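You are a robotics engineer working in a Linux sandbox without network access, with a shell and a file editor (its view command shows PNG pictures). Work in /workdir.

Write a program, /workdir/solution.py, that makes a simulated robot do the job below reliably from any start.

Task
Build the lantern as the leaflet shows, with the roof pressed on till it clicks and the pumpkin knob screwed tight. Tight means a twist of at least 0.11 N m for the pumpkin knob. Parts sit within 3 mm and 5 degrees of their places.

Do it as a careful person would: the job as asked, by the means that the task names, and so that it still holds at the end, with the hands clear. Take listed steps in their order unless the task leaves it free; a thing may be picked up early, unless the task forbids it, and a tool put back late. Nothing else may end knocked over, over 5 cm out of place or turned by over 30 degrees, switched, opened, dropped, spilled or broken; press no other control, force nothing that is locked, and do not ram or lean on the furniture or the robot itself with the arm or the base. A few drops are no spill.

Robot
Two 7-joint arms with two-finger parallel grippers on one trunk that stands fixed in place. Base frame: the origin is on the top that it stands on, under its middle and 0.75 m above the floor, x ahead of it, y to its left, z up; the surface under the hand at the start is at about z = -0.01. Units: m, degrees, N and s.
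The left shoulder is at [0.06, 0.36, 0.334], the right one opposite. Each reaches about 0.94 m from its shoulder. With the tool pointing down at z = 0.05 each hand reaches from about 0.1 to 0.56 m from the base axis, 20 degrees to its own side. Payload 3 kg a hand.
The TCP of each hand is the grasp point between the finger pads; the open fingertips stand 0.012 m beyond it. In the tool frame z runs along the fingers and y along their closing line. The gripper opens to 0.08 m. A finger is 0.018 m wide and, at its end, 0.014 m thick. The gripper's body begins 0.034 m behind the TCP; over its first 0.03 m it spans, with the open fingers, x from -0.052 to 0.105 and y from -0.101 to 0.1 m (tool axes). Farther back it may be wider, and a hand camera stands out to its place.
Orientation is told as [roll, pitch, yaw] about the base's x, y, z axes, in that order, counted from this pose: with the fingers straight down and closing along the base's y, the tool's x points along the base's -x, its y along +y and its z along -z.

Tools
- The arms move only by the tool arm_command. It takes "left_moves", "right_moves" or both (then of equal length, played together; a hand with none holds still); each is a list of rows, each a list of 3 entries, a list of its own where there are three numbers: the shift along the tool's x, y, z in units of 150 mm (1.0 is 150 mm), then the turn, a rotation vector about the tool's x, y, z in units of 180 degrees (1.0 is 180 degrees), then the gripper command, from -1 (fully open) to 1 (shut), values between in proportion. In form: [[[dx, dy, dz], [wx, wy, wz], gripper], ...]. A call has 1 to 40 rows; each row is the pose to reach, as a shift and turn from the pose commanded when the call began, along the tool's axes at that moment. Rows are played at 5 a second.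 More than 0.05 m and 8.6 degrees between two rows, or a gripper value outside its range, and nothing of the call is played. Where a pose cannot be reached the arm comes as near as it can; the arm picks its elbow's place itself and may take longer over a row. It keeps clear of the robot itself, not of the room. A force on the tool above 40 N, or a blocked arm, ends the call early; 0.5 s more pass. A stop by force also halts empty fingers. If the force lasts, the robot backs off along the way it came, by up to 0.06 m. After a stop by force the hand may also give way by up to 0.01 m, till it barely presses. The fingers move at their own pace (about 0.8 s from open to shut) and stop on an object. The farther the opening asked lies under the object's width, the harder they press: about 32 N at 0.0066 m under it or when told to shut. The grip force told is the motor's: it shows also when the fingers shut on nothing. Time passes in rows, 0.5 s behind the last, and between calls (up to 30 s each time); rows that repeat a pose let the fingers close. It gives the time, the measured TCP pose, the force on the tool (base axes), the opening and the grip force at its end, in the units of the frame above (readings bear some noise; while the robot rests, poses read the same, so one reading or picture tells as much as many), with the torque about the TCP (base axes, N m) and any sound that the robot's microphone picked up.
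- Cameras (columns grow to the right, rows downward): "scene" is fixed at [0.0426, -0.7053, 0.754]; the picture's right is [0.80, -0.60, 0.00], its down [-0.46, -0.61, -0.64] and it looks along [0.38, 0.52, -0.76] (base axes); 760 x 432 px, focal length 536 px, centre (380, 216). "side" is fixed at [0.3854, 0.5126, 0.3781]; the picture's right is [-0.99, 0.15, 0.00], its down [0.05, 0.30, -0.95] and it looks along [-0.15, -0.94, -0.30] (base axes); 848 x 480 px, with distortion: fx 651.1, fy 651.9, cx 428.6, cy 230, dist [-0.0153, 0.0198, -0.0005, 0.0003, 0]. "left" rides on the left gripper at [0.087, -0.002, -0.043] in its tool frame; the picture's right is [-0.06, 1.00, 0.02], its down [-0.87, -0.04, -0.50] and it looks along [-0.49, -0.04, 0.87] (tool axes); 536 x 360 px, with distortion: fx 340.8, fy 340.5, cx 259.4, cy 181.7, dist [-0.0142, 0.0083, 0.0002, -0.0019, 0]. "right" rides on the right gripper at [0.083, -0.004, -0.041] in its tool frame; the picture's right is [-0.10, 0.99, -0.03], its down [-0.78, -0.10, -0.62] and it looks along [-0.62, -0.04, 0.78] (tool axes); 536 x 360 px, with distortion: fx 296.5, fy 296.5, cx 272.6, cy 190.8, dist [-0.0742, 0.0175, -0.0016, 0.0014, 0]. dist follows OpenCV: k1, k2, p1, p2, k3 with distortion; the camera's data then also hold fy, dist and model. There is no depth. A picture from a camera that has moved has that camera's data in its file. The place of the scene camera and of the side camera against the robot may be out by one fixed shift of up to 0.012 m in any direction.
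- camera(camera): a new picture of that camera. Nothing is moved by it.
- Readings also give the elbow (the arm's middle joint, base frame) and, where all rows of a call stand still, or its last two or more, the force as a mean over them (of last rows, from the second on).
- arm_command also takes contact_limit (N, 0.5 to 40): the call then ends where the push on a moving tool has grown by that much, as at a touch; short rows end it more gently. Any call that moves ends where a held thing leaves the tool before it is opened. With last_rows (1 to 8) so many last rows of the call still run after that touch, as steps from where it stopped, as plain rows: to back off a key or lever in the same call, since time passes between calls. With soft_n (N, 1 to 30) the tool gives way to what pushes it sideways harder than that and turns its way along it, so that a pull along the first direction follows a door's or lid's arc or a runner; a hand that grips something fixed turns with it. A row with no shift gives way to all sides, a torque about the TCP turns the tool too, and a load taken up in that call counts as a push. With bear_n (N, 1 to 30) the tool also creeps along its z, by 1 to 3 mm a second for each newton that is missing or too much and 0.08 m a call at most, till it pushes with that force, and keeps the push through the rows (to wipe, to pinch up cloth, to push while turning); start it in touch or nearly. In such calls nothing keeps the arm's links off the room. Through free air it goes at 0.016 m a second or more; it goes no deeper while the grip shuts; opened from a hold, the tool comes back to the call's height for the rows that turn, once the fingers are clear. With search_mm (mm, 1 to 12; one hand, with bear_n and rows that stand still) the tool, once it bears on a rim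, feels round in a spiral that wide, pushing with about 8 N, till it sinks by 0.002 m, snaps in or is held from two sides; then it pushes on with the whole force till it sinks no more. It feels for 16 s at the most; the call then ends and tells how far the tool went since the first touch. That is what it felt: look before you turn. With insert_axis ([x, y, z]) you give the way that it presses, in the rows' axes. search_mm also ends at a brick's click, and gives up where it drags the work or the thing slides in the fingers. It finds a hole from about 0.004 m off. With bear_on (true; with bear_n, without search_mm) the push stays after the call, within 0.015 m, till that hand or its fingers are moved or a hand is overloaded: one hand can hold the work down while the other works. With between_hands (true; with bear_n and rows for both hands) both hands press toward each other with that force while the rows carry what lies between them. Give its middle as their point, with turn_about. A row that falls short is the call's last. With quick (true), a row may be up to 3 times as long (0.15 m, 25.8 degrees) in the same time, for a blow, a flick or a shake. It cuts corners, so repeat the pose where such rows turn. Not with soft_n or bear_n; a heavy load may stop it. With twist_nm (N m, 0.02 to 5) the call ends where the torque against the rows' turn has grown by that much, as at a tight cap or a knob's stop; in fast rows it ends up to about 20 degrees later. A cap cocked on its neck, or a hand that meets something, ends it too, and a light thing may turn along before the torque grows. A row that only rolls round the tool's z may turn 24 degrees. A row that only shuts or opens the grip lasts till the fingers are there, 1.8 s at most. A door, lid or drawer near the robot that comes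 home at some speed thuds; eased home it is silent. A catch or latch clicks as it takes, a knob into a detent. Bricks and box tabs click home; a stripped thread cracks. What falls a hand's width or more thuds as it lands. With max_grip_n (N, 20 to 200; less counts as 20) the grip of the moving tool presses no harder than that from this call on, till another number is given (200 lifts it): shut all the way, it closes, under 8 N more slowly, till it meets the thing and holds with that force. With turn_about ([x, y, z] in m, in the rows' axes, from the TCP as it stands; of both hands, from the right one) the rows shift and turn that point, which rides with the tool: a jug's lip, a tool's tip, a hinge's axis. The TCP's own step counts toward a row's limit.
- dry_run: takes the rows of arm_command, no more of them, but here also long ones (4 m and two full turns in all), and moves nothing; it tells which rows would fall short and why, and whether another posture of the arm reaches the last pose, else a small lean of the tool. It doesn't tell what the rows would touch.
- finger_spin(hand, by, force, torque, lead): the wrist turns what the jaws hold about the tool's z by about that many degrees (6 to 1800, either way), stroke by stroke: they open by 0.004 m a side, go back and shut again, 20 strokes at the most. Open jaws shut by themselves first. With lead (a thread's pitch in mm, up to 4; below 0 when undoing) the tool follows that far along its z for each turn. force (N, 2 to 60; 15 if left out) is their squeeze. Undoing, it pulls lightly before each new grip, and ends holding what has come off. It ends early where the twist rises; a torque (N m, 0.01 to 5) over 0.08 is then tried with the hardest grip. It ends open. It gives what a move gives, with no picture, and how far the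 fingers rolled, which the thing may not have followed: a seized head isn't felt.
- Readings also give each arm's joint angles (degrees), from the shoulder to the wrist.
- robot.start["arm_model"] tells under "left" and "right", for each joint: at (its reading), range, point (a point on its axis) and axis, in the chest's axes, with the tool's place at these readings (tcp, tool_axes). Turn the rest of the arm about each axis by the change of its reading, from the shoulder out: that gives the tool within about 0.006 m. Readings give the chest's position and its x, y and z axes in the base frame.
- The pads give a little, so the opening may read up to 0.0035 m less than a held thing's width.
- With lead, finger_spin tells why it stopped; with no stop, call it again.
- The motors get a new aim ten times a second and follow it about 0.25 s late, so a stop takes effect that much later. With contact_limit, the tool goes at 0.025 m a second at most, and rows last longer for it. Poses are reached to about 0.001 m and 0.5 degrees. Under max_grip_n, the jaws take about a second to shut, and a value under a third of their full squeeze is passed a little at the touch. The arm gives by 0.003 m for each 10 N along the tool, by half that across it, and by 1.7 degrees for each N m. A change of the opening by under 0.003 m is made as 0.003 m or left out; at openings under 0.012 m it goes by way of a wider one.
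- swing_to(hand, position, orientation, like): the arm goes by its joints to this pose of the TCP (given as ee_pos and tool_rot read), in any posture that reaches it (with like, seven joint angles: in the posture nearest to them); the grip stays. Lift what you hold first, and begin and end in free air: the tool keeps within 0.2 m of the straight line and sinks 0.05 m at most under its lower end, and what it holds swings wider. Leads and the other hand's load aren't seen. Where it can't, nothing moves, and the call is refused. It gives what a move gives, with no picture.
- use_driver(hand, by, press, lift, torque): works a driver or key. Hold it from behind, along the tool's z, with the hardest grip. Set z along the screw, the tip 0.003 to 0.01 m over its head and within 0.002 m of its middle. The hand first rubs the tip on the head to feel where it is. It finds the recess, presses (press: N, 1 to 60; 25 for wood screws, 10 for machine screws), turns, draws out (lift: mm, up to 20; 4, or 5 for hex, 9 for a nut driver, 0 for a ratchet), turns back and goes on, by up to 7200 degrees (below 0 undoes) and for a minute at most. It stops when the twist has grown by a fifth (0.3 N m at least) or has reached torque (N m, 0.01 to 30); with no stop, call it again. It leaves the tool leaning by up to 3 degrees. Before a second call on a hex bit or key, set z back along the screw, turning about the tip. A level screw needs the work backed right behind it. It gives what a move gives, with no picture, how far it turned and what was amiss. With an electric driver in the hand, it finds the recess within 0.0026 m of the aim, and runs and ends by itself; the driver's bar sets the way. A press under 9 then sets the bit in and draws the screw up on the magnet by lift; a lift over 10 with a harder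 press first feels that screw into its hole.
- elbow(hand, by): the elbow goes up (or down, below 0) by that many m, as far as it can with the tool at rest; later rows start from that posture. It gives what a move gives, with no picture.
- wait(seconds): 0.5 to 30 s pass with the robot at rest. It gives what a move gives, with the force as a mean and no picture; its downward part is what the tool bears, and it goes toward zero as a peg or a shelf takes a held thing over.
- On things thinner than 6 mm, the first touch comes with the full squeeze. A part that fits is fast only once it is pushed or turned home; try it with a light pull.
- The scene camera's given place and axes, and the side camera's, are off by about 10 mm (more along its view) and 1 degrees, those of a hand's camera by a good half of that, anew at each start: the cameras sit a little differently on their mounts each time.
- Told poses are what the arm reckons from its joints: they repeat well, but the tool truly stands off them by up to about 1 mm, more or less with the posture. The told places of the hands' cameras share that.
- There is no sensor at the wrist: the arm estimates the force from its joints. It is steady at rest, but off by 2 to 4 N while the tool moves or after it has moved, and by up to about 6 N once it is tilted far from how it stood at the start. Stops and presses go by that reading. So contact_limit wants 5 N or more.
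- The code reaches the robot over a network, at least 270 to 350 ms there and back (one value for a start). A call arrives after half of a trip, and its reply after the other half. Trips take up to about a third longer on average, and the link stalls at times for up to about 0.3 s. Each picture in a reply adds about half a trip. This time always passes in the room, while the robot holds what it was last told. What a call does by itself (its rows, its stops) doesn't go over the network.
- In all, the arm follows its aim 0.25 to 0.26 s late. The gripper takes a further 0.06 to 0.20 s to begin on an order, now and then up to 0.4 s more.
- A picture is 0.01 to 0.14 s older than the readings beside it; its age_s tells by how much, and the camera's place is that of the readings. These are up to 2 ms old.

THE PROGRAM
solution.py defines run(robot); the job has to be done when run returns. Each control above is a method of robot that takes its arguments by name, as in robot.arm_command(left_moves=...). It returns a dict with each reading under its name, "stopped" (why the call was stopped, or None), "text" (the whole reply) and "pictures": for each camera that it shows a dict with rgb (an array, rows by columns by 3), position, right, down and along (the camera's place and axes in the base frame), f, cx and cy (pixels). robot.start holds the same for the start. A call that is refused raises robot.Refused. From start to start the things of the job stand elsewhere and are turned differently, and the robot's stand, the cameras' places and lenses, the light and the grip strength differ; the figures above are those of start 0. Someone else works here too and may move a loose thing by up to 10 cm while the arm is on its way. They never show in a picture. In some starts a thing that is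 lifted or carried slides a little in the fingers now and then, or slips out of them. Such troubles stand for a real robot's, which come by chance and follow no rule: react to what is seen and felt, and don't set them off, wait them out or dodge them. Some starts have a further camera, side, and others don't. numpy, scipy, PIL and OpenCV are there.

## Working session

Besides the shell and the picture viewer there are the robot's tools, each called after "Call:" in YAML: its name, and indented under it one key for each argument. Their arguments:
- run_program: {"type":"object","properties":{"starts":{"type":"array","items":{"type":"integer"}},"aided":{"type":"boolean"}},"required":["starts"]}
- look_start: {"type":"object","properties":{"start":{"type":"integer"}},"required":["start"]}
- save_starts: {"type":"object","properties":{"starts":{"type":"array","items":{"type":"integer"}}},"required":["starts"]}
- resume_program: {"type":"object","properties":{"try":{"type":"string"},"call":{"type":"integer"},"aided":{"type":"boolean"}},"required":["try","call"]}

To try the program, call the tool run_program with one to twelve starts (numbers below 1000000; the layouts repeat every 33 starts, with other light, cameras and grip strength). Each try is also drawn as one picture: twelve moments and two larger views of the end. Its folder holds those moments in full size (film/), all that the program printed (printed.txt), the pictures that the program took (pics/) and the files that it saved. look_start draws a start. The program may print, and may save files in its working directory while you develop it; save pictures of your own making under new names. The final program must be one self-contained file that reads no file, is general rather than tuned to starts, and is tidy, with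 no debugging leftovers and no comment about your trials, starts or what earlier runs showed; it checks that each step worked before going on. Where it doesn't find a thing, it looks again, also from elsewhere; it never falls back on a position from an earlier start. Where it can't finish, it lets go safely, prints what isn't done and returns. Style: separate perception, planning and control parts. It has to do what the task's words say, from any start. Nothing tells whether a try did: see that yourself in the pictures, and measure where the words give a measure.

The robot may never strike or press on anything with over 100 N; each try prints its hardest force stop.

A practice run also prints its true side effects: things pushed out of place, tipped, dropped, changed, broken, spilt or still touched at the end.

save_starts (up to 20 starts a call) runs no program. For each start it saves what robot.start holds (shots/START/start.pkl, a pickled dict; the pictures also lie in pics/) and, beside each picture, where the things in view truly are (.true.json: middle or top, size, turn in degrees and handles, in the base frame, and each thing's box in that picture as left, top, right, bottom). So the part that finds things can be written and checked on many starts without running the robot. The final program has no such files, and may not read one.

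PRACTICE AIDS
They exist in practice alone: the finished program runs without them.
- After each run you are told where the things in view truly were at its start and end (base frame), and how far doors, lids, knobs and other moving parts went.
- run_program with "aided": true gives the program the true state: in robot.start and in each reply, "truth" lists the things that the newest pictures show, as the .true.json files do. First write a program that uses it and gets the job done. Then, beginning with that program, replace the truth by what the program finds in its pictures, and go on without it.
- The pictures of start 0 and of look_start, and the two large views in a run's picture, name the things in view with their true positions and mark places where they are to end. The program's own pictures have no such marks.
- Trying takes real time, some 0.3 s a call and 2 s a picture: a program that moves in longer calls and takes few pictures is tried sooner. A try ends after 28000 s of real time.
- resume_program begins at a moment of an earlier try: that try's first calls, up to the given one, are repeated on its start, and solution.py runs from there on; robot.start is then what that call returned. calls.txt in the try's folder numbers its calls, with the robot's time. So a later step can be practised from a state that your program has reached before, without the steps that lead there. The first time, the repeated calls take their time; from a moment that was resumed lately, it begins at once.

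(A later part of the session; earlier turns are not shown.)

```bash
cd /workdir && sed -n 2255,2310p solution.py; sed -n 2440,2628p solution.py
```

```text
            if forces[-1] > forces[0] + 2.5:
                return True
        return False

    def seize(self, move):
        """Closes the fingers on a part or, for a move with no width, sets their tips on it."""
        rig, hand = self.rig, move.hand
        if self.approach(move):
            rig.grip(hand, 0)
            if self.holding(hand, move.width) if move.width else self.touch_down(hand):
                return
            rig.grip(hand, opening_for(move.width))
        rig.go(hand, backed(rig.aim[hand], 2 * NEAR))
        self.scene.miss(move.name)
        raise Setback(f"the {hand} hand did not get hold of the {move.name}")

    def pick(self, move):
        self.seize(move)
        self.upper_side = self.scene.place(move.name)[2, :3]
        self.scene.take(move.hand, move.name, move.grasp, move.width)
        raised = shifted(self.rig.aim[move.hand], HOP * UP)
        self.rig.go(move.hand, raised, backed(raised, APPROACH - HOP), step=0.008)
        self.scene.caution, self.tries = 1.0, 0
        self.check_grip(move.hand, move.name)

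    def hand_over(self, give, take):
        """Passes the held part into the other hand."""
        rig, scene, name = self.rig, self.scene, give.name
        self.mover.travel(give.hand, give.postures[::-1])
        self.check_grip(give.hand, name)
        scene.unsettle(name)
        self.watcher.look([give.hand], name)
        scene.unsettle(name, 0.5)
        self.seize(take)
        scene.take(take.hand, name, inverse(scene.place(name)) @ rig.aim[take.hand], take.width)
        self.planner.given_up[give.hand, name].append(give.grasp)
        self.tries = 0
        rig.grip(give.hand, opening_for(give.width))
        rig.go(give.hand, backed(rig.aim[give.hand], APPROACH), step=0.008)

    def let_go(self, move):
        self.rig.grip(move.hand, min(move.width + 0.013, opening_for(move.width)))
        raised = shifted(self.rig.aim[move.hand], HOP * UP)
        self.rig.go(move.hand, raised, backed(raised, RETREAT))

    def drag(self, move):
        """Slides a part over the table, together with what it stands in."""
        rig, scene, hand = self.rig, self.scene, move.hand
        carrier, shift = scene.base_of(move.name), (move.place - scene.place(move.name))[:3, 3]
        self.seize(move)
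        self.drags += 1
        start = rig.tool(hand)
        rig.go(hand, shifted(rig.aim[hand], shift), step=0.003, contact_limit=22)
        scene.belief.poses[carrier] = shifted(scene.belief.poses[carrier], (rig.tool(hand) - start)[:3, 3] * (1, 1, 0))
        for part in scene.belief.children(carrier):
            scene.unsettle(part)
        heights = height + LEAD * (angles - angles[0]) * (4 if height > 4.8 * MM else 1)
        tools = pose(scene.seat(name)[:3, 3] + np.outer(heights, UP), turn(2, angles)) @ middle
        rig.grip(hand, opening_for(WIDTHS[name]))
        rig.go(hand, tools[0])
        rig.grip(hand, 0)
        if not self.holding(hand, WIDTHS[name]):
            raise Setback(f"the {name} came off its stud")
        for tool, angle in zip(tools[1:], np.diff(angles)):
            rig.go(hand, tool, hold=2)
            scene.lower(name, -LEAD * angle)
            along = scene.turned_along(self.watcher.views(*eyes), angle)
            if along < -3 * DEG:
                return True
        return False

    def screw(self, move, eyes):
        """Runs the knob down and on until the whole lantern turns with it, or the fingers slip round it.

        Either takes at least twice the twist that is asked for.
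        """
        yaw = yaw_of(move.place @ move.grasp @ pose(rot=TOOL_DOWN))
        middle = upright(0, 0, 0, yaw) @ plain_grasp(move.name)
        for _ in range(28):
            if self.stroke(move.hand, move.name, eyes, middle):
                break
        if self.heights(move.name).mean() < 2 * MM:
            self.fast.add(move.name)

    def fit(self, move):
        """Takes the held part to its seat and leaves it there; a knob that is on its stud is screwed on."""
        scene, hand, name = self.scene, move.hand, move.name
        (carrier, local), planned = SEATS[name], move.place @ move.grasp
        self.mover.travel(hand, move.postures)
        self.check_way(hand, planned, planned)
        eyes = self.watch_joint(move)
        if scene.held(hand):
            self.review(hand, name, eyes, 1)
            if not self.insert(hand, name, eyes):
                self.planner.refused[hand].append(planned)
                raise Setback(f"the {name} does not go into its seat")
            scene.leave(name, carrier, shifted(local, self.heights(name).mean() * (name == "knob") * UP))
        else:
            self.confirm(eyes, name)
        try:
            if name == "knob":
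                self.screw(move, eyes)
        finally:
            self.let_go(move)
        self.confirm(eyes, name)
        if not self.finished(name):
            raise Setback(f"the {name} is not seated")
        self.done.append(name)

    def finished(self, name):
        return self.seated(name) and (name in self.fast or name not in ("roof", "knob"))

    def unload(self, hand):
        """Sets down a part that cannot be fitted: a pane in the holder, anything else as it lay before."""
        scene, planner, name = self.scene, self.planner, self.scene.held(hand)
        move = (planner.stopover(hand, scene.free_slots() if name in PANES else [], [pose()])
                or planner.stopover(hand, planner.free_spots(name), [laid_down(name, pose(), self.upper_side)]))
        if move:
            scene.fallen.add(name)
            self.put_aside(move)
        else:
            scene.dare_more()

    def deliver(self, hand, name):
        """Fits the held part or, where the grasp is not right for that, sets it down or hands it over."""
        scene, planner, move = self.scene, self.planner, None
        self.check_grip(hand, name)
        if self.tries > (4 if name in PANES else 2):
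            scene.fallen.add(name)
        if scene.held_width == WIDTHS[name]:
            move = planner.set_down(hand, name, WIDTHS[name], scene.grasp(name), scene.seat(name), True)
        if price(move) > 8 + 4 * len(planner.given_up[hand, name]) or self.stopovers or name in scene.fallen:
            spots, self.stopovers = [] if name in PANES else self.stopovers + planner.free_spots(name), []
            if aside := planner.stopover(hand, spots, attitudes(name, scene.grasp(name))):
                return self.put_aside(aside)
            if name not in ("roof", "knob") and (meeting := planner.handover(hand, name)):
                return self.hand_over(*meeting)
        if not move:
            self.unload(hand)
            raise Setback(f"the {hand} hand cannot bring the {name} to its seat")
        self.tries += 1
        return self.fit(move)

    def rework(self, name):
        """Has another look at a part that has been left in its seat, and sets right what is amiss."""
        scene, planner = self.scene, self.planner
        scene.unsettle(name)
        scene.miss(name)
        self.watcher.relocate("frame")
        if self.finished(name):
            self.done.append(name)
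        elif name == "knob" and (move := planner.return_to(name)):
            self.fit(move)
        elif name == "roof" and name in self.fast and (move := planner.retrieve(name)):
            self.seize(move)
            self.press(move.hand, name, [move.hand])
            self.let_go(move)
        else:
            self.fetch(name)

    def fetch(self, name):
        """Picks the part up, or first makes room for that."""
        scene, planner = self.scene, self.planner
        if self.drags < 10 and (shove := planner.shove(name)):
            return self.drag(shove)
        move = planner.transfer(name, scene.place(name), scene.seat(name))
        relay = planner.relay(name) if price(move) > 4 and name not in PANES else None
        self.stopovers = [relay.place] if price(relay) + 1 < price(move) else []
        move = relay if self.stopovers else move
        if not move and planner.transfer(name, None, scene.seat(name)):
            move = planner.retrieve(name)
        if move:
            return self.pick(move)
        if scene.caution:
            scene.dare_more()
        else:
            self.watcher.survey()
            if name in scene.fallen:
                scene.miss(name)
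        raise Setback(f"neither hand has room to get the {name} to its seat")

    def advance(self, name):
        """Does the next thing that brings the part nearer to its seat."""
        scene = self.scene
        hand = next(filter(scene.held, HANDS), None)
        if not scene.mapped:
            self.watcher.survey()
        elif scene.missing:
            self.watcher.relocate(scene.missing[0])
        elif hand:
            self.deliver(hand, name)
        elif scene.belief.parents[name] == SEATS[name][0]:
            self.rework(name)
        else:
            self.fetch(name)

    def mount(self, name):
        """Works on one part until it is in its seat. Tells whether it got there."""
        dead_ends = self.drags = self.scene.excuse = 0
        for _ in range(self.MOST_STEPS):
            try:
                self.advance(name)
            except Setback as setback:
                print("Setback:", setback)
                dead_ends += isinstance(setback, NoWay)
            if name in self.done or dead_ends >= self.MOST_DEAD_ENDS or self.watcher.sweeps >= self.MOST_SWEEPS:
                break
        return name in self.done

    def check_candle(self):
        """Fits the candle again if later work has upset it. Tells whether it is in its seat."""
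        if "candle" not in self.scene.unseen and self.seated("candle"):
            return True
        print("Setback: the candle may have left its seat")
        self.done.remove("candle")
        self.scene.lose("candle")
        return self.mount("candle")

    def build(self):
        for hand in HANDS:
            tool = self.rig.aim[hand]
            self.rig.go(hand, shifted(tool, max(0.42 - tool[2, 3], 0) * UP), step=0.03)
        for name in SEATS:
            if not self.mount(name) or name in PANES and not self.check_candle():
                break

    def retire(self):
        """Sets down what is still in a hand and takes both hands clear of the work."""
        for hand in filter(self.scene.held, 3 * HANDS):
            with suppress(Setback):
                self.unload(hand)
        for hand in HANDS:
            with suppress(Setback):
                self.mover.draw_back(hand)


def run(robot):
    builder = Builder(robot)
    try:
        builder.build()
    except Exception as error:
        print("The work had to stop:", repr(error))
    builder.retire()
    left_over = [name for name in SEATS if name not in builder.done]
    print("Not fitted: " + ", ".join(left_over) if left_over else "The lantern is built.")
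```

```bash
cd /workdir && rm -r old/src_061 old/final_061.py && cp -r src old/src_062 && cp solution.py old/final_062.py
```

```text
(no output)
```

Call:
run_program:
  starts: [392,393,394,395,396,397,398,399,400,413,414,415]

```text
start 392: the program ran to its end; ended at 1424 s after 814 calls; force stops 0; side effects: none; picture: runs/062_start392/film.png
truly, at the start (base frame, m): lantern frame middle [0.149, -0.185, 0.044], turned -131.0 degrees; battery candle middle [0.294, -0.425, 0.034], turned -87.0 degrees; orange pane middle [0.331, -0.031, 0.043], turned 101.0 degrees; green pane middle [0.286, -0.04, 0.043], turned -79.0 degrees; purple pane middle [0.421, -0.013, 0.043], turned -79.0 degrees; yellow pane middle [0.38, -0.021, 0.043], turned 101.0 degrees; lantern roof middle [0.356, -0.332, 0.029], turned -95.0 degrees; pumpkin knob middle [0.2, -0.361, 0.013], turned 41.0 degrees; skeleton arm middle [0.215, -0.551, 0.094], turned -94.0 degrees; skeleton leaflet middle [0.39, -0.708, 0.131], turned -87.0 degrees; skeleton arm middle [0.171, -0.548, 0.094], turned -94.0 degrees; limb holder middle [0.17, -0.552, 0.033], turned -94.0 degrees; lantern leaflet middle [0.55, -0.25, 0.131], turned -94.0 degrees; thumb knob middle [0.493, 0.122, 0.018], turned 112.0 degrees; skeleton leg middle [0.095, -0.522, 0.043], turned -94.0 degrees; skeleton leg middle [0.092, -0.57, 0.043], turned -94.0 degrees
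truly, at the end (base frame, m): lantern frame middle [0.125, -0.163, 0.044], turned -142.0 degrees; battery candle middle [0.124, -0.163, 0.048], turned -138.0 degrees; orange pane middle [0.087, -0.193, 0.051], turned -52.0 degrees; green pane middle [0.155, -0.201, 0.051], turned -142.0 degrees; purple pane middle [0.163, -0.133, 0.051], turned -52.0 degrees; yellow pane middle [0.095, -0.125, 0.051], turned 38.0 degrees; lantern roof middle [0.125, -0.163, 0.114], turned -142.0 degrees; pumpkin knob middle [0.125, -0.163, 0.151], turned -146.0 degrees; pane holder middle [0.356, -0.026, 0.007], turned -79.0 degrees; skeleton leg middle [0.095, -0.522, 0.043], turned -94.0 degrees; green spider leg middle [0.237, 0.183, 0.031], turned -94.0 degrees; skeleton arm middle [0.171, -0.548, 0.094], turned -94.0 degrees; green spider leg middle [0.279, 0.18, 0.031], turned -94.0 degrees; skeleton arm middle [0.215, -0.551, 0.094], turned -94.0 degrees; green spider leg middle [0.321, 0.177, 0.031], turned -94.0 degrees; limb holder middle [0.17, -0.552, 0.033], turned -94.0 degrees
Setback: the left arm cannot go on from this posture
The lantern is built.

start 393: the program ran to its end; ended at 1182 s after 708 calls; force stops 0; side effects: none; picture: runs/062_start393/film.png
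truly, at the start (base frame, m): lantern frame middle [0.259, -0.095, 0.045], turned 81.0 degrees; battery candle middle [0.179, -0.332, 0.034], turned 119.0 degrees; orange pane middle [0.302, 0.088, 0.043], turned 98.0 degrees; green pane middle [0.165, 0.068, 0.043], turned -82.0 degrees; purple pane middle [0.26, 0.082, 0.043], turned 98.0 degrees; yellow pane middle [0.211, 0.075, 0.043], turned -82.0 degrees; lantern roof middle [0.364, -0.255, 0.03], turned 73.0 degrees; pumpkin knob middle [0.408, -0.403, 0.013], turned -52.0 degrees; lantern leaflet middle [0.543, -0.099, 0.131], turned -82.0 degrees; thumb knob middle [0.365, 0.165, 0.018], turned 56.0 degrees; skeleton leaflet middle [0.513, -0.669, 0.131], turned -78.0 degrees; green spider leg middle [0.311, 0.245, 0.031], turned -84.0 degrees; sweet dish middle [0.407, 0.299, 0.013], turned 96.0 degrees; green spider leg middle [0.269, 0.241, 0.031], turned -84.0 degrees; pane holder middle [0.236, 0.078, 0.008], turned -82.0 degrees; skeleton arm middle [0.296, -0.495, 0.094], turned -84.0 degrees
truly, at the end (base frame, m): lantern frame middle [0.259, -0.095, 0.045], turned 77.0 degrees; battery candle middle [0.259, -0.096, 0.048], turned -31.0 degrees; orange pane middle [0.248, -0.142, 0.051], turned -13.0 degrees; green pane middle [0.306, -0.106, 0.051], turned -103.0 degrees; purple pane middle [0.27, -0.049, 0.051], turned 167.0 degrees; yellow pane middle [0.212, -0.085, 0.051], turned -103.0 degrees; lantern roof middle [0.259, -0.095, 0.115], turned 77.0 degrees; pumpkin knob middle [0.259, -0.095, 0.152], turned 70.0 degrees; pane holder middle [0.235, 0.078, 0.008], turned -82.0 degrees; lantern leaflet middle [0.543, -0.099, 0.131], turned -82.0 degrees; thumb knob middle [0.365,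 0.165, 0.018], turned 56.0 degrees; green spider leg middle [0.311, 0.245, 0.031], turned -84.0 degrees; green spider leg middle [0.269, 0.241, 0.031], turned -84.0 degrees; green spider leg middle [0.227, 0.236, 0.031], turned -84.0 degrees; green spider leg middle [0.185, 0.231, 0.031], turned -84.0 degrees; sweet dish middle [0.407, 0.299, 0.013], turned 96.0 degrees
Setback: the candle was not where it had been
The lantern is built.

start 394: the program ran to its end; ended at 1156 s after 728 calls; force stops 0; side effects: none; picture: runs/062_start394/film.png
truly, at the start (base frame, m): lantern frame middle [0.308, -0.168, 0.043], turned -2.0 degrees; battery candle middle [0.128, -0.203, 0.033], turned -88.0 degrees; orange pane middle [0.384, -0.464, 0.042], turned 10.0 degrees; green pane middle [0.368, -0.373, 0.042], turned -170.0 degrees; purple pane middle [0.36, -0.328, 0.042], turned -170.0 degrees; yellow pane middle [0.377, -0.423, 0.042], turned 10.0 degrees; lantern roof middle [0.305, 0.009, 0.028], turned -164.0 degrees; pumpkin knob middle [0.258, -0.408, 0.012], turned -136.0 degrees; lantern leaflet middle [0.583, -0.126, 0.13], turned -78.0 degrees; skeleton arm middle [0.285, -0.561, 0.093], turned -84.0 degrees; thumb knob middle [0.432, 0.129, 0.017], turned 84.0 degrees; skeleton leaflet middle [0.489, -0.716, 0.13], turned -75.0 degrees; skeleton arm middle [0.242, -0.566, 0.093], turned -84.0 degrees; pane holder middle [0.373, -0.398, 0.006], turned -170.0 degrees; limb holder middle [0.242, -0.57, 0.032], turned -84.0 degrees; green spider leg middle [0.31, 0.178, 0.03], turned -84.0 degrees
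truly, at the end (base frame, m): lantern frame middle [0.308, -0.167, 0.043], turned -10.0 degrees; battery candle middle [0.308, -0.168, 0.047], turned -37.0 degrees; orange pane middle [0.261, -0.159, 0.05], turned -100.0 degrees; green pane middle [0.3, -0.214, 0.05], turned 170.0 degrees; purple pane middle [0.356, -0.175, 0.05], turned -100.0 degrees; yellow pane middle [0.316, -0.119, 0.05], turned -10.0 degrees; lantern roof middle [0.308, -0.167, 0.114], turned 170.0 degrees; pumpkin knob middle [0.308, -0.167, 0.15], turned 62.0 degrees; lantern leaflet middle [0.583, -0.126, 0.13], turned -78.0 degrees; pane holder middle [0.373, -0.399, 0.006], turned -170.0 degrees; green spider leg middle [0.185, 0.166, 0.03], turned -84.0 degrees; green spider leg middle [0.227, 0.17, 0.03], turned -84.0 degrees; green spider leg middle [0.268, 0.174, 0.03], turned -84.0 degrees; thumb knob middle [0.432, 0.129, 0.017], turned 84.0 degrees; green spider leg middle [0.31, 0.178, 0.03], turned -84.0 degrees; green leg holder middle [0.245, 0.2, 0.01], turned -84.0 degrees
Setback: the frame was not where it had been
The lantern is built.

start 395: the program ran to its end; ended at 1214 s after 728 calls; force stops 0; side effects: none; picture: runs/062_start395/film.png
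truly, at the start (base frame, m): lantern frame middle [0.328, -0.21, 0.038], turned 27.0 degrees; battery candle middle [0.217, -0.4, 0.028], turned -51.0 degrees; orange pane middle [0.224, -0.093, 0.037], turned 107.0 degrees; green pane middle [0.356, -0.052, 0.037], turned -73.0 degrees; purple pane middle [0.316, -0.065, 0.037], turned 107.0 degrees; yellow pane middle [0.268, -0.08, 0.037], turned -73.0 degrees; lantern roof middle [0.36, -0.419, 0.023], turned 105.0 degrees; pumpkin knob middle [0.189, -0.244, 0.007], turned -22.0 degrees; lantern leaflet middle [0.575, -0.153, 0.125], turned -93.0 degrees; thumb knob middle [0.418, 0.018, 0.012], turned 95.0 degrees; skeleton arm middle [0.22, -0.594, 0.088], turned -92.0 degrees; skeleton arm middle [0.176, -0.592, 0.088], turned -92.0 degrees; green spider leg middle [0.343, 0.136, 0.025], turned -92.0 degrees; sweet dish middle [0.447, 0.208, 0.007], turned 86.0 degrees; pane holder middle [0.292, -0.072, 0.001], turned -73.0 degrees; green spider leg middle [0.301, 0.138, 0.025], turned -92.0 degrees
truly, at the end (base frame, m): lantern frame middle [0.328, -0.21, 0.038], turned 19.0 degrees; battery candle middle [0.327, -0.209, 0.042], turned -61.0 degrees; orange pane middle [0.283, -0.226, 0.045], turned 109.0 degrees; green pane middle [0.344, -0.255, 0.045], turned -161.0 degrees; purple pane middle [0.373, -0.194, 0.045], turned 109.0 degrees; yellow pane middle [0.312, -0.164, 0.045], turned -161.0 degrees; lantern roof middle [0.328, -0.21, 0.109], turned 109.0 degrees; pumpkin knob middle [0.328, -0.21, 0.145], turned -62.0 degrees; pane holder middle [0.292, -0.072, 0.001], turned -73.0 degrees; lantern leaflet middle [0.575, -0.153, 0.125], turned -93.0 degrees; thumb knob middle [0.418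, 0.018, 0.012], turned 95.0 degrees; green spider leg middle [0.259, 0.139, 0.025], turned -92.0 degrees; green spider leg middle [0.343, 0.136, 0.025], turned -92.0 degrees; green spider leg middle [0.301, 0.138, 0.025], turned -92.0 degrees; skeleton arm middle [0.22, -0.594, 0.088], turned -92.0 degrees; skeleton leg middle [0.1, -0.569, 0.037], turned -92.0 degrees
The lantern is built.

start 396: the program ran to its end; ended at 1361 s after 792 calls; force stops 0; side effects: none; picture: runs/062_start396/film.png
truly, at the start (base frame, m): lantern frame middle [0.297, -0.19, 0.04], turned -95.0 degrees; battery candle middle [0.058, -0.194, 0.029], turned -138.0 degrees; orange pane middle [0.353, 0.052, 0.038], turned 125.0 degrees; green pane middle [0.278, 0.0, 0.038], turned -55.0 degrees; purple pane middle [0.24, -0.026, 0.038], turned -55.0 degrees; yellow pane middle [0.319, 0.029, 0.038], turned 125.0 degrees; lantern roof middle [0.237, -0.386, 0.025], turned -85.0 degrees; pumpkin knob middle [0.332, -0.311, 0.008], turned -142.0 degrees; skeleton leaflet middle [0.426, -0.704, 0.126], turned -127.0 degrees; skeleton arm middle [0.221, -0.534, 0.089], turned -95.0 degrees; skeleton arm middle [0.178, -0.531, 0.089], turned -95.0 degrees; lantern leaflet middle [0.59, -0.237, 0.126], turned -97.0 degrees; limb holder middle [0.177, -0.535, 0.029], turned -95.0 degrees; skeleton leg middle [0.102, -0.504, 0.038], turned -95.0 degrees; skeleton leg middle [0.098, -0.552, 0.038], turned -95.0 degrees; thumb knob middle [0.41, 0.111, 0.013], turned 81.0 degrees
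truly, at the end (base frame, m): lantern frame middle [0.299, -0.189, 0.04], turned -107.0 degrees; orange pane middle [0.253, -0.176, 0.046], turned 74.0 degrees; green pane middle [0.286, -0.235, 0.046], turned 163.0 degrees; purple pane middle [0.346, -0.203, 0.046], turned -107.0 degrees; yellow pane middle [0.313, -0.143, 0.046], turned -17.0 degrees; lantern roof middle [0.299, -0.189, 0.11], turned -17.0 degrees; pumpkin knob middle [0.299, -0.189, 0.146], turned -24.0 degrees; skeleton arm middle [0.221, -0.534, 0.089], turned -95.0 degrees; skeleton arm middle [0.178, -0.531, 0.089], turned -95.0 degrees; limb holder middle [0.177, -0.535, 0.029], turned -95.0 degrees; lantern leaflet middle [0.59, -0.237, 0.126], turned -97.0 degrees; pane holder middle [0.298, 0.014, 0.003], turned -55.0 degrees; skeleton leg middle [0.102, -0.504, 0.038], turned -95.0 degrees; skeleton leg middle [0.098, -0.552, 0.038], turned -95.0 degrees; thumb knob middle [0.41, 0.111, 0.013], turned 81.0 degrees; skeleton leaflet middle [0.426, -0.704, 0.126], turned -127.0 degrees
Setback: the green pane was not where it had been
The lantern is built.

start 397: the program ran to its end; ended at 1279 s after 754 calls; force stops 0; side effects: none; picture: runs/062_start397/film.png
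truly, at the start (base frame, m): lantern frame middle [0.362, -0.481, 0.039], turned -85.0 degrees; battery candle middle [0.449, -0.59, 0.028], turned -3.0 degrees; orange pane middle [0.308, -0.336, 0.037], turned 81.0 degrees; green pane middle [0.403, -0.351, 0.037], turned 81.0 degrees; purple pane middle [0.444, -0.357, 0.037], turned -99.0 degrees; yellow pane middle [0.353, -0.343, 0.037], turned -99.0 degrees; lantern roof middle [0.182, -0.625, 0.024], turned -23.0 degrees; pumpkin knob middle [0.45, -0.464, 0.007], turned 179.0 degrees; spider leaflet middle [0.618, 0.122, 0.125], turned -86.0 degrees; lantern leaflet middle [0.632, -0.407, 0.125], turned -92.0 degrees; pane holder middle [0.378, -0.347, 0.002], turned -99.0 degrees; skeleton arm middle [0.329, -0.847, 0.088], turned -86.0 degrees; sweet dish middle [0.472, -0.059, 0.007], turned 94.0 degrees; skeleton arm middle [0.285, -0.85, 0.088], turned -86.0 degrees; thumb knob middle [0.43, -0.143, 0.012], turned 96.0 degrees; green spider leg middle [0.373, -0.109, 0.025], turned -86.0 degrees
truly, at the end (base frame, m): lantern frame middle [0.341, -0.502, 0.039], turned -89.0 degrees; battery candle middle [0.34, -0.502, 0.042], turned 102.0 degrees; orange pane middle [0.293, -0.503, 0.045], turned -89.0 degrees; green pane middle [0.342, -0.551, 0.045], turned 2.0 degrees; purple pane middle [0.389, -0.501, 0.045], turned -89.0 degrees; yellow pane middle [0.34, -0.454, 0.045], turned -179.0 degrees; lantern roof middle [0.341, -0.502, 0.109], turned -179.0 degrees; pumpkin knob middle [0.341, -0.502, 0.146], turned -30.0 degrees; pane holder middle [0.377, -0.347, 0.002], turned -99.0 degrees; green spider leg middle [0.289, -0.114, 0.025], turned -86.0 degrees; green spider leg middle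 [0.331, -0.111, 0.025], turned -86.0 degrees; green spider leg middle [0.247, -0.117, 0.025], turned -86.0 degrees; green spider leg middle [0.373, -0.109, 0.025], turned -86.0 degrees; thumb knob middle [0.43, -0.143, 0.012], turned 96.0 degrees; green leg holder middle [0.308, -0.085, 0.005], turned -86.0 degrees; lantern leaflet middle [0.632, -0.407, 0.125], turned -92.0 degrees
The lantern is built.

start 398: the program ran to its end; ended at 1055 s after 710 calls; force stops 0; side effects: none; picture: runs/062_start398/film.png
truly, at the start (base frame, m): lantern frame middle [0.328, -0.143, 0.044], turned -30.0 degrees; battery candle middle [0.143, -0.075, 0.033], turned 46.0 degrees; orange pane middle [0.27, 0.025, 0.042], turned 84.0 degrees; green pane middle [0.366, 0.015, 0.042], turned 84.0 degrees; purple pane middle [0.407, 0.01, 0.042], turned -96.0 degrees; yellow pane middle [0.316, 0.02, 0.042], turned -96.0 degrees; lantern roof middle [0.332, -0.311, 0.029], turned -100.0 degrees; pumpkin knob middle [0.176, -0.197, 0.012], turned 163.0 degrees; skeleton arm middle [0.316, -0.529, 0.093], turned -84.0 degrees; skeleton arm middle [0.272, -0.533, 0.093], turned -84.0 degrees; skeleton leaflet middle [0.527, -0.667, 0.13], turned -79.0 degrees; limb holder middle [0.272, -0.537, 0.033], turned -84.0 degrees; lantern leaflet middle [0.593, -0.085, 0.13], turned -77.0 degrees; skeleton leg middle [0.194, -0.521, 0.042], turned -84.0 degrees; skeleton leg middle [0.199, -0.569, 0.042], turned -84.0 degrees; thumb knob middle [0.417, 0.125, 0.017], turned 98.0 degrees
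truly, at the end (base frame, m): lantern frame middle [0.328, -0.143, 0.044], turned -35.0 degrees; battery candle middle [0.328, -0.143, 0.047], turned 117.0 degrees; orange pane middle [0.301, -0.183, 0.05], turned 145.0 degrees; green pane middle [0.368, -0.17, 0.05], turned 55.0 degrees; purple pane middle [0.356, -0.103, 0.05], turned -35.0 degrees; yellow pane middle [0.289, -0.116, 0.05], turned -125.0 degrees; lantern roof middle [0.328, -0.143, 0.114], turned 145.0 degrees; pumpkin knob middle [0.328, -0.143, 0.15], turned 173.0 degrees; pane holder middle [0.341, 0.018, 0.007], turned -96.0 degrees; lantern leaflet middle [0.593, -0.085, 0.13], turned -77.0 degrees; thumb knob middle [0.417, 0.125, 0.017], turned 98.0 degrees; green spider leg middle [0.295, 0.207, 0.03], turned -84.0 degrees; green spider leg middle [0.253, 0.203, 0.03], turned -84.0 degrees; green spider leg middle [0.337, 0.211, 0.03], turned -84.0 degrees; skull middle [0.108, -0.506, 0.02], turned -113.0 degrees; green spider leg middle [0.211, 0.198, 0.03], turned -84.0 degrees
The lantern is built.

start 399: the program ran to its end; ended at 1143 s after 731 calls; force stops 0; side effects: none; picture: runs/062_start399/film.png
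truly, at the start (base frame, m): lantern frame middle [0.296, -0.17, 0.037], turned 77.0 degrees; battery candle middle [0.126, -0.217, 0.026], turned 129.0 degrees; orange pane middle [0.374, -0.391, 0.035], turned 94.0 degrees; green pane middle [0.237, -0.401, 0.035], turned -86.0 degrees; purple pane middle [0.333, -0.394, 0.035], turned 94.0 degrees; yellow pane middle [0.283, -0.398, 0.035], turned -86.0 degrees; lantern roof middle [0.244, -0.01, 0.022], turned 94.0 degrees; pumpkin knob middle [0.156, -0.127, 0.005], turned 156.0 degrees; thumb knob middle [0.421, 0.07, 0.01], turned 35.0 degrees; lantern leaflet middle [0.541, -0.267, 0.123], turned -91.0 degrees; sweet dish middle [0.472, 0.219, 0.005], turned 101.0 degrees; skeleton leaflet middle [0.397, -0.75, 0.123], turned -46.0 degrees; green spider leg middle [0.281, 0.171, 0.023], turned -96.0 degrees; skeleton arm middle [0.191, -0.557, 0.086], turned -96.0 degrees; pane holder middle [0.308, -0.396, 0.0], turned -86.0 degrees; green leg holder middle [0.305, 0.197, 0.003], turned -96.0 degrees
truly, at the end (base frame, m): lantern frame middle [0.296, -0.169, 0.037], turned 72.0 degrees; battery candle middle [0.296, -0.17, 0.04], turned 156.0 degrees; orange pane middle [0.281, -0.215, 0.043], turned -18.0 degrees; green pane middle [0.342, -0.184, 0.043], turned 72.0 degrees; purple pane middle [0.31, -0.123, 0.043], turned 162.0 degrees; yellow pane middle [0.25, -0.155, 0.043], turned -108.0 degrees; lantern roof middle [0.296, -0.169, 0.107], turned -18.0 degrees; pumpkin knob middle [0.296, -0.169, 0.144], turned 48.0 degrees; lantern leaflet middle [0.541, -0.267, 0.123], turned -91.0 degrees; pane holder middle [0.331, -0.394, 0.0], turned -86.0 degrees; skeleton arm middle [0.191, -0.557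, 0.086], turned -96.0 degrees; thumb knob middle [0.421, 0.07, 0.01], turned 35.0 degrees; skeleton arm middle [0.147, -0.553, 0.086], turned -96.0 degrees; green spider leg middle [0.322, 0.167, 0.023], turned -96.0 degrees; green spider leg middle [0.364, 0.162, 0.023], turned -96.0 degrees; green spider leg middle [0.281, 0.171, 0.023], turned -96.0 degrees
The lantern is built.

start 400: the program ran to its end; ended at 2681 s after 1460 calls; force stops 0; side effects: none; picture: runs/062_start400/film.png
truly, at the start (base frame, m): lantern frame middle [0.303, -0.341, 0.042], turned 154.0 degrees; battery candle middle [0.123, -0.211, 0.031], turned -148.0 degrees; orange pane middle [0.38, -0.154, 0.04], turned 64.0 degrees; green pane middle [0.297, -0.114, 0.04], turned -116.0 degrees; purple pane middle [0.255, -0.094, 0.04], turned -116.0 degrees; yellow pane middle [0.342, -0.136, 0.04], turned 64.0 degrees; lantern roof middle [0.319, -0.567, 0.027], turned -111.0 degrees; pumpkin knob middle [0.117, -0.459, 0.01], turned 154.0 degrees; skeleton arm middle [0.179, -0.692, 0.091], turned -96.0 degrees; thumb knob middle [0.463, -0.077, 0.015], turned 128.0 degrees; lantern leaflet middle [0.537, -0.37, 0.128], turned -90.0 degrees; skeleton arm middle [0.136, -0.688, 0.091], turned -96.0 degrees; sweet dish middle [0.456, 0.093, 0.01], turned 94.0 degrees; spider leaflet middle [0.62, 0.223, 0.128], turned -89.0 degrees; skeleton leaflet middle [0.361, -0.863, 0.128], turned -121.0 degrees; limb holder middle [0.135, -0.691, 0.031], turned -96.0 degrees
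truly, at the end (base frame, m): lantern frame middle [0.305, -0.342, 0.042], turned 147.0 degrees; orange pane middle [0.278, -0.382, 0.048], turned -33.0 degrees; green pane middle [0.346, -0.368, 0.048], turned -123.0 degrees; purple pane middle [0.331, -0.301, 0.048], turned -33.0 degrees; yellow pane middle [0.264, -0.316, 0.048], turned -123.0 degrees; lantern roof middle [0.305, -0.342, 0.112], turned -33.0 degrees; pumpkin knob middle [0.305, -0.342, 0.149], turned 174.0 degrees; skeleton arm middle [0.179, -0.692, 0.091], turned -96.0 degrees; skeleton arm middle [0.136, -0.688, 0.091], turned -96.0 degrees; lantern leaflet middle [0.537, -0.37, 0.128], turned -90.0 degrees; limb holder middle [0.135, -0.691, 0.031], turned -96.0 degrees; skeleton leg middle [0.061, -0.659, 0.04], turned -96.0 degrees; pane holder middle [0.317, -0.123, 0.005], turned -117.0 degrees; skeleton leg middle [0.056, -0.707, 0.04], turned -96.0 degrees; skeleton leaflet middle [0.361, -0.863, 0.128], turned -121.0 degrees; thumb knob middle [0.463, -0.077, 0.015], turned 128.0 degrees
Setback: a swing fell short: stopped (left hand): the held thing left the tool; the commanded pose is now the measured one
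Setback: the candle slipped out of the fingers
Setback: neither hand has room to get the candle to its seat
Setback: neither hand has room to get the candle to its seat
Setback: neither hand has room to get the candle to its seat
Setback: neither hand has room to get the candle to its seat
Setback: neither hand has room to get the candle to its seat
Setback: neither hand has room to get the candle to its seat
Setback: neither hand has room to get the candle to its seat
Setback: not found: candle
Setback: not found: candle
Setback: the left arm cannot go on from this posture
Setback: the candle slipped out of the fingers
Setback: the orange pane slipped out of the fingers
The lantern is built.

start 413: the program ran to its end; ended at 1137 s after 697 calls; force stops 0; side effects: none; picture: runs/062_start413/film.png
truly, at the start (base frame, m): lantern frame middle [0.305, -0.522, 0.04], turned 17.0 degrees; battery candle middle [0.122, -0.562, 0.03], turned -174.0 degrees; orange pane middle [0.362, -0.355, 0.039], turned 52.0 degrees; green pane middle [0.289, -0.299, 0.039], turned -128.0 degrees; purple pane middle [0.253, -0.271, 0.039], turned -128.0 degrees; yellow pane middle [0.329, -0.33, 0.039], turned 52.0 degrees; lantern roof middle [0.352, -0.727, 0.025], turned 178.0 degrees; pumpkin knob middle [0.143, -0.731, 0.009], turned -103.0 degrees; spider leaflet middle [0.617, 0.092, 0.127], turned -90.0 degrees; lantern leaflet middle [0.582, -0.459, 0.127], turned -90.0 degrees; pane holder middle [0.309, -0.314, 0.003], turned -128.0 degrees; sweet dish middle [0.453, -0.088, 0.009], turned 96.0 degrees; thumb knob middle [0.462, -0.215, 0.014], turned 92.0 degrees; green spider leg middle [0.357, -0.121, 0.027], turned -90.0 degrees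; green spider leg middle [0.315, -0.121, 0.027], turned -90.0 degrees; skeleton arm middle [0.263, -0.855, 0.09], turned -90.0 degrees
truly, at the end (base frame, m): lantern frame middle [0.305, -0.52, 0.04], turned 13.0 degrees; battery candle middle [0.305, -0.52, 0.044], turned -176.0 degrees; orange pane middle [0.258, -0.531, 0.047], turned -77.0 degrees; green pane middle [0.316, -0.567, 0.047], turned -167.0 degrees; purple pane middle [0.351, -0.51, 0.047], turned 103.0 degrees; yellow pane middle [0.294, -0.473, 0.047], turned 13.0 degrees; lantern roof middle [0.305, -0.52, 0.111], turned -77.0 degrees; pumpkin knob middle [0.305, -0.52, 0.147], turned -61.0 degrees; pane holder middle [0.309, -0.314, 0.003], turned -128.0 degrees; thumb knob middle [0.462, -0.215, 0.014], turned 92.0 degrees; green spider leg middle [0.357, -0.121, 0.027], turned -90.0 degrees; green spider leg middle [0.315, -0.121, 0.027], turned -90.0 degrees; green spider leg middle [0.273, -0.121, 0.027], turned -90.0 degrees; green spider leg middle [0.231, -0.121, 0.027], turned -90.0 degrees; lantern leaflet middle [0.582, -0.459, 0.127], turned -90.0 degrees; green leg holder middle [0.294, -0.093, 0.007], turned -90.0 degrees
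The lantern is built.

start 414: the program ran to its end; ended at 1155 s after 706 calls; force stops 0; side effects: none; picture: runs/062_start414/film.png
truly, at the start (base frame, m): lantern frame middle [0.309, -0.186, 0.041], turned -4.0 degrees; battery candle middle [0.149, -0.157, 0.03], turned 30.0 degrees; orange pane middle [0.325, -0.399, 0.04], turned -163.0 degrees; green pane middle [0.296, -0.307, 0.04], turned -163.0 degrees; purple pane middle [0.31, -0.351, 0.04], turned -163.0 degrees; yellow pane middle [0.337, -0.439, 0.04], turned -163.0 degrees; lantern roof middle [0.138, -0.019, 0.026], turned 180.0 degrees; pumpkin knob middle [0.084, -0.139, 0.009], turned 165.0 degrees; skeleton leaflet middle [0.369, -0.664, 0.128], turned -135.0 degrees; lantern leaflet middle [0.521, -0.171, 0.128], turned -95.0 degrees; skeleton arm middle [0.179, -0.548, 0.091], turned -91.0 degrees; thumb knob middle [0.358, 0.067, 0.014], turned 86.0 degrees; pane holder middle [0.317, -0.375, 0.004], turned -163.0 degrees; skeleton arm middle [0.135, -0.547, 0.091], turned -91.0 degrees; limb holder middle [0.134, -0.551, 0.03], turned -91.0 degrees; green spider leg middle [0.292, 0.183, 0.027], turned -91.0 degrees
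truly, at the end (base frame, m): lantern frame middle [0.31, -0.186, 0.041], turned -13.0 degrees; battery candle middle [0.309, -0.186, 0.044], turned 33.0 degrees; orange pane middle [0.263, -0.175, 0.048], turned -103.0 degrees; green pane middle [0.299, -0.232, 0.048], turned 167.0 degrees; purple pane middle [0.356, -0.196, 0.048], turned -103.0 degrees; yellow pane middle [0.32, -0.138, 0.048], turned 167.0 degrees; lantern roof middle [0.31, -0.186, 0.111], turned -103.0 degrees; pumpkin knob middle [0.31, -0.186, 0.148], turned -88.0 degrees; lantern leaflet middle [0.521, -0.171, 0.128], turned -95.0 degrees; pane holder middle [0.317, -0.376, 0.004], turned -163.0 degrees; thumb knob middle [0.358, 0.067, 0.014], turned 86.0 degrees; skeleton arm middle [0.179, -0.548, 0.091], turned -91.0 degrees; green spider leg middle [0.166, 0.186, 0.027], turned -91.0 degrees; green spider leg middle [0.292, 0.183, 0.027], turned -91.0 degrees; green spider leg middle [0.25, 0.184, 0.027], turned -91.0 degrees; green spider leg middle [0.208, 0.185, 0.027], turned -91.0 degrees
The lantern is built.

start 415: the program ran to its end; ended at 1175 s after 669 calls; force stops 0; side effects: none; picture: runs/062_start415/film.png
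truly, at the start (base frame, m): lantern frame middle [0.231, -0.222, 0.038], turned -97.0 degrees; battery candle middle [0.423, -0.181, 0.027], turned -11.0 degrees; orange pane middle [0.403, -0.408, 0.036], turned 90.0 degrees; green pane middle [0.311, -0.408, 0.036], turned -90.0 degrees; purple pane middle [0.265, -0.408, 0.036], turned -90.0 degrees; yellow pane middle [0.361, -0.408, 0.036], turned 90.0 degrees; lantern roof middle [0.322, 0.003, 0.023], turned -97.0 degrees; pumpkin knob middle [0.193, -0.483, 0.006], turned -41.0 degrees; lantern leaflet middle [0.585, -0.198, 0.124], turned -96.0 degrees; skeleton arm middle [0.242, -0.575, 0.087], turned -92.0 degrees; pane holder middle [0.336, -0.408, 0.001], turned -90.0 degrees; skeleton leaflet middle [0.446, -0.767, 0.124], turned -73.0 degrees; skeleton arm middle [0.198, -0.574, 0.087], turned -92.0 degrees; thumb knob middle [0.448, 0.065, 0.011], turned 120.0 degrees; limb holder middle [0.198, -0.578, 0.027], turned -92.0 degrees; sweet dish middle [0.462, 0.186, 0.006], turned 102.0 degrees
truly, at the end (base frame, m): lantern frame middle [0.231, -0.222, 0.038], turned -100.0 degrees; battery candle middle [0.231, -0.223, 0.041], turned -81.0 degrees; orange pane middle [0.184, -0.214, 0.044], turned 80.0 degrees; green pane middle [0.223, -0.269, 0.044], turned 171.0 degrees; purple pane middle [0.278, -0.229, 0.044], turned -100.0 degrees; yellow pane middle [0.24, -0.175, 0.044], turned -10.0 degrees; lantern roof middle [0.231, -0.222, 0.108], turned 170.0 degrees; pumpkin knob middle [0.231, -0.222, 0.144], turned -50.0 degrees; pane holder middle [0.335, -0.408, 0.001], turned -90.0 degrees; lantern leaflet middle [0.585, -0.198, 0.124], turned -96.0 degrees; skeleton arm middle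 [0.242, -0.575, 0.087], turned -92.0 degrees; skeleton arm middle [0.198, -0.574, 0.087], turned -92.0 degrees; skeleton leg middle [0.122, -0.552, 0.036], turned -92.0 degrees; limb holder middle [0.198, -0.578, 0.027], turned -92.0 degrees; thumb knob middle [0.448, 0.065, 0.011], turned 120.0 degrees; green spider leg middle [0.235, 0.159, 0.024], turned -92.0 degrees
Setback: the right arm cannot go on from this posture
The lantern is built.
```

View /workdir/runs/062_start400/film.png

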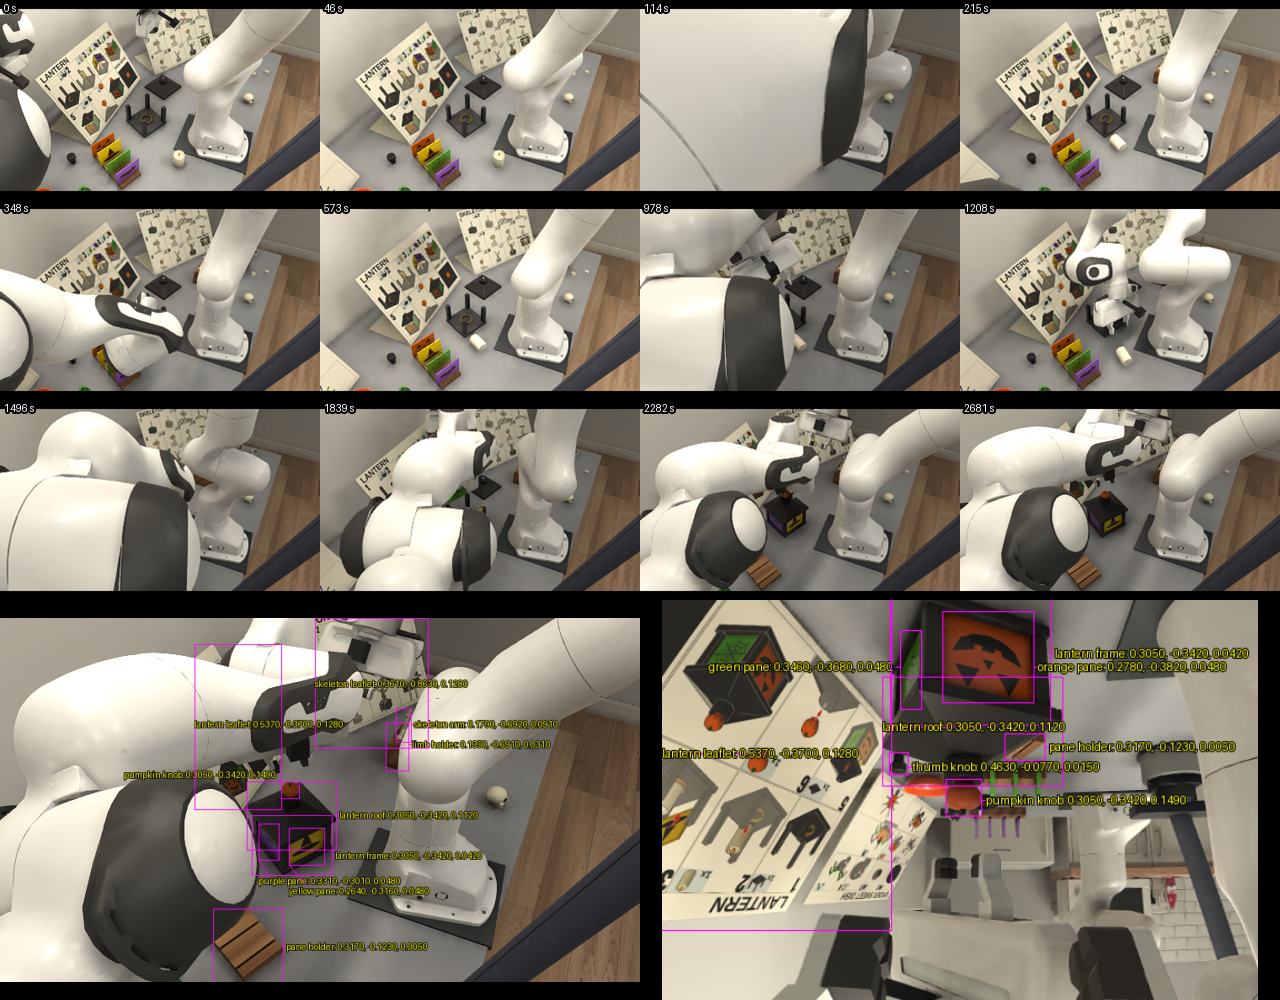

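View /workdir/runs/062_start396/film.png

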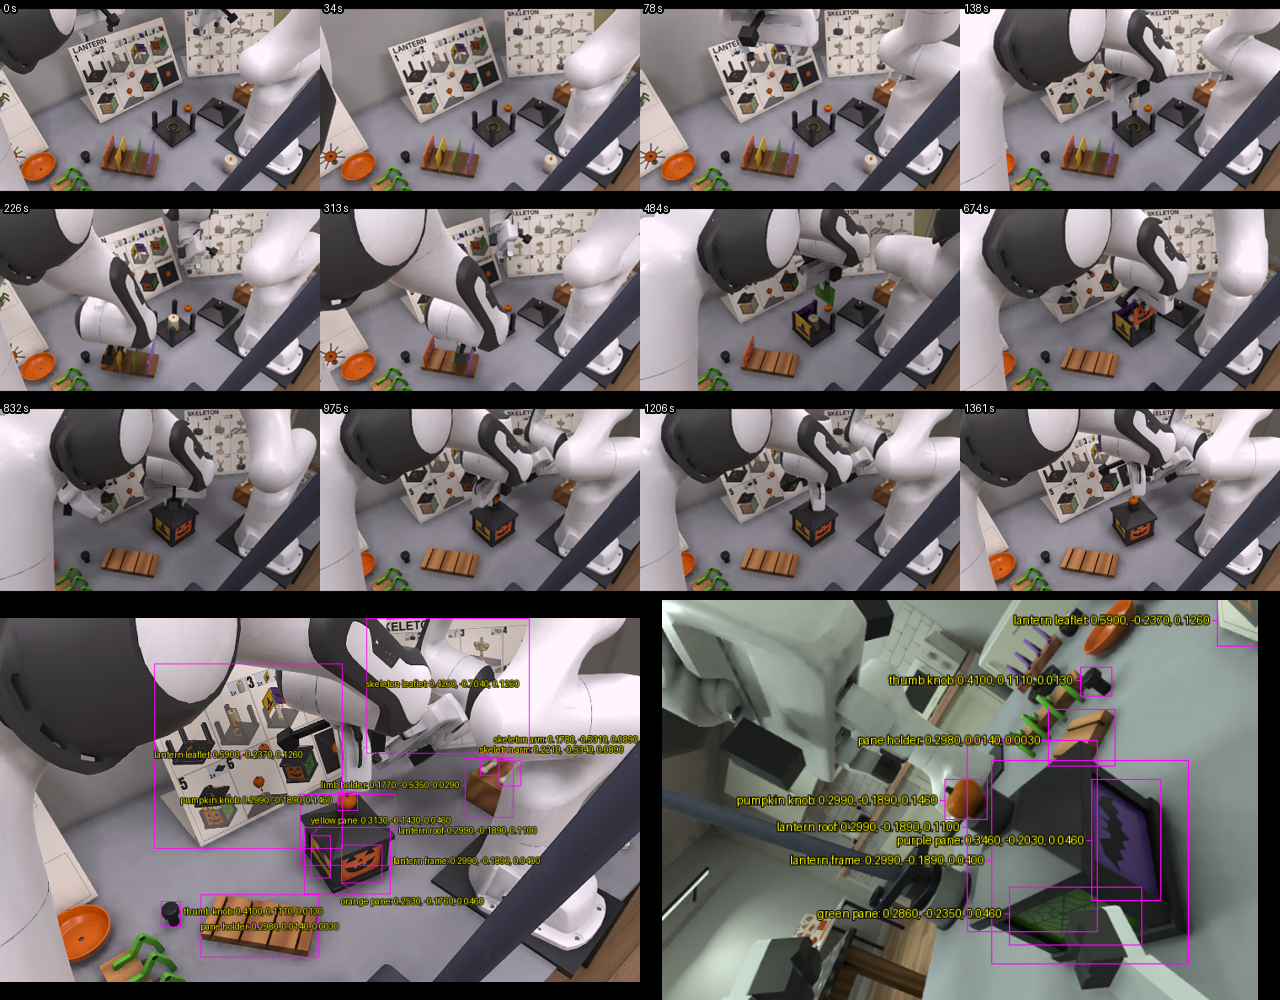

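```bash
cd /workdir && cat pics.py; for s in 396 400; do ls runs/062_start$s; ls runs/062_start$s/pics | grep -c png; ls runs/062_start$s/pics | grep png | tail -90 | tr '\n' ' '; echo; done
```

```text
import cv2,glob,numpy as np,sys,os
d,a,b=sys.argv[1],int(sys.argv[2]),int(sys.argv[3]); step=int(sys.argv[4]) if len(sys.argv)>4 else 1
F=sorted((int(os.path.basename(f).split('_')[0]),f) for f in glob.glob(f'runs/{d}/pics/*.png'))
ims=[]
for n,f in [x for x in F if a<=x[0]<=b][::step][:12]:
    im=cv2.resize(cv2.imread(f),(536,360)); cv2.putText(im,f.split('/')[-1],(5,15),0,.5,(0,0,255),1); ims.append(im)
while len(ims)%3: ims.append(ims[0]*0)
cv2.imwrite('v/a.png',np.vstack([np.hstack(ims[i:i+3]) for i in range(0,len(ims),3)]))
calls.txt
film
film.png
pics
printed.txt
solution.py
273
640_left.png 641_right.png 647_left.png 648_right.png 655_left.png 656_right.png 662_left.png 663_right.png 669_left.png 670_right.png 673_left.png 674_right.png 677_left.png 678_right.png 681_left.png 682_right.png 685_left.png 686_right.png 690_left.png 691_right.png 697_left.png 698_right.png 701_left.png 702_right.png 705_left.png 706_right.png 709_left.png 710_right.png 713_left.png 714_right.png 717_left.png 718_right.png 724_left.png 725_right.png 728_left.png 729_right.png 732_left.png 733_right.png 737_left.png 738_right.png 741_left.png 742_right.png 745_left.png 746_right.png 752_left.png 753_right.png 756_left.png 757_right.png 760_left.png 761_right.png 764_left.png 765_right.png 768_left.png 769_right.png 772_left.png 773_right.png 779_left.png 780_right.png 784_left.png 785_right.png 788_left.png 789_right.png 792_left.png 793_right.png 796_left.png 797_right.png 800_left.png 801_right.png 807_left.png 808_right.png 811_left.png 812_right.png 815_left.png 816_right.png 819_left.png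 820_right.png 823_left.png 824_right.png 827_left.png 828_right.png 835_left.png 836_right.png 839_left.png 840_right.png 843_left.png 844_right.png 847_left.png 848_right.png 852_left.png 853_right.png 
calls.txt
film
film.png
pics
printed.txt
solution.py
451
699_right.png 705_left.png 713_right.png 716_right.png 719_right.png 722_right.png 725_right.png 728_right.png 731_right.png 734_right.png 737_right.png 740_right.png 743_right.png 746_right.png 749_right.png 752_left.png 755_left.png 758_left.png 761_left.png 765_left.png 768_left.png 771_left.png 774_left.png 778_left.png 783_left.png 788_left.png 792_left.png 803_left.png 809_left.png 813_left.png 822_left.png 826_left.png 830_left.png 835_left.png 839_left.png 843_left.png 859_left.png 860_right.png 863_left.png 864_right.png 867_left.png 868_right.png 872_left.png 873_right.png 876_left.png 877_right.png 880_left.png 881_right.png 884_left.png 885_right.png 888_left.png 889_right.png 892_left.png 893_right.png 898_left.png 899_right.png 903_left.png 907_left.png 921_left.png 922_right.png 925_left.png 926_right.png 929_left.png 930_right.png 933_left.png 934_right.png 937_left.png 938_right.png 941_left.png 942_right.png 945_left.png 946_right.png 951_left.png 952_right.png 957_left.png 961_left.png 973_left.png 974_right.png 977_left.png 978_right.png 981_left.png 982_right.png 985_left.png 986_right.png 989_left.png 990_right.png 993_left.png 994_right.png 997_left.png 998_right.png 
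```

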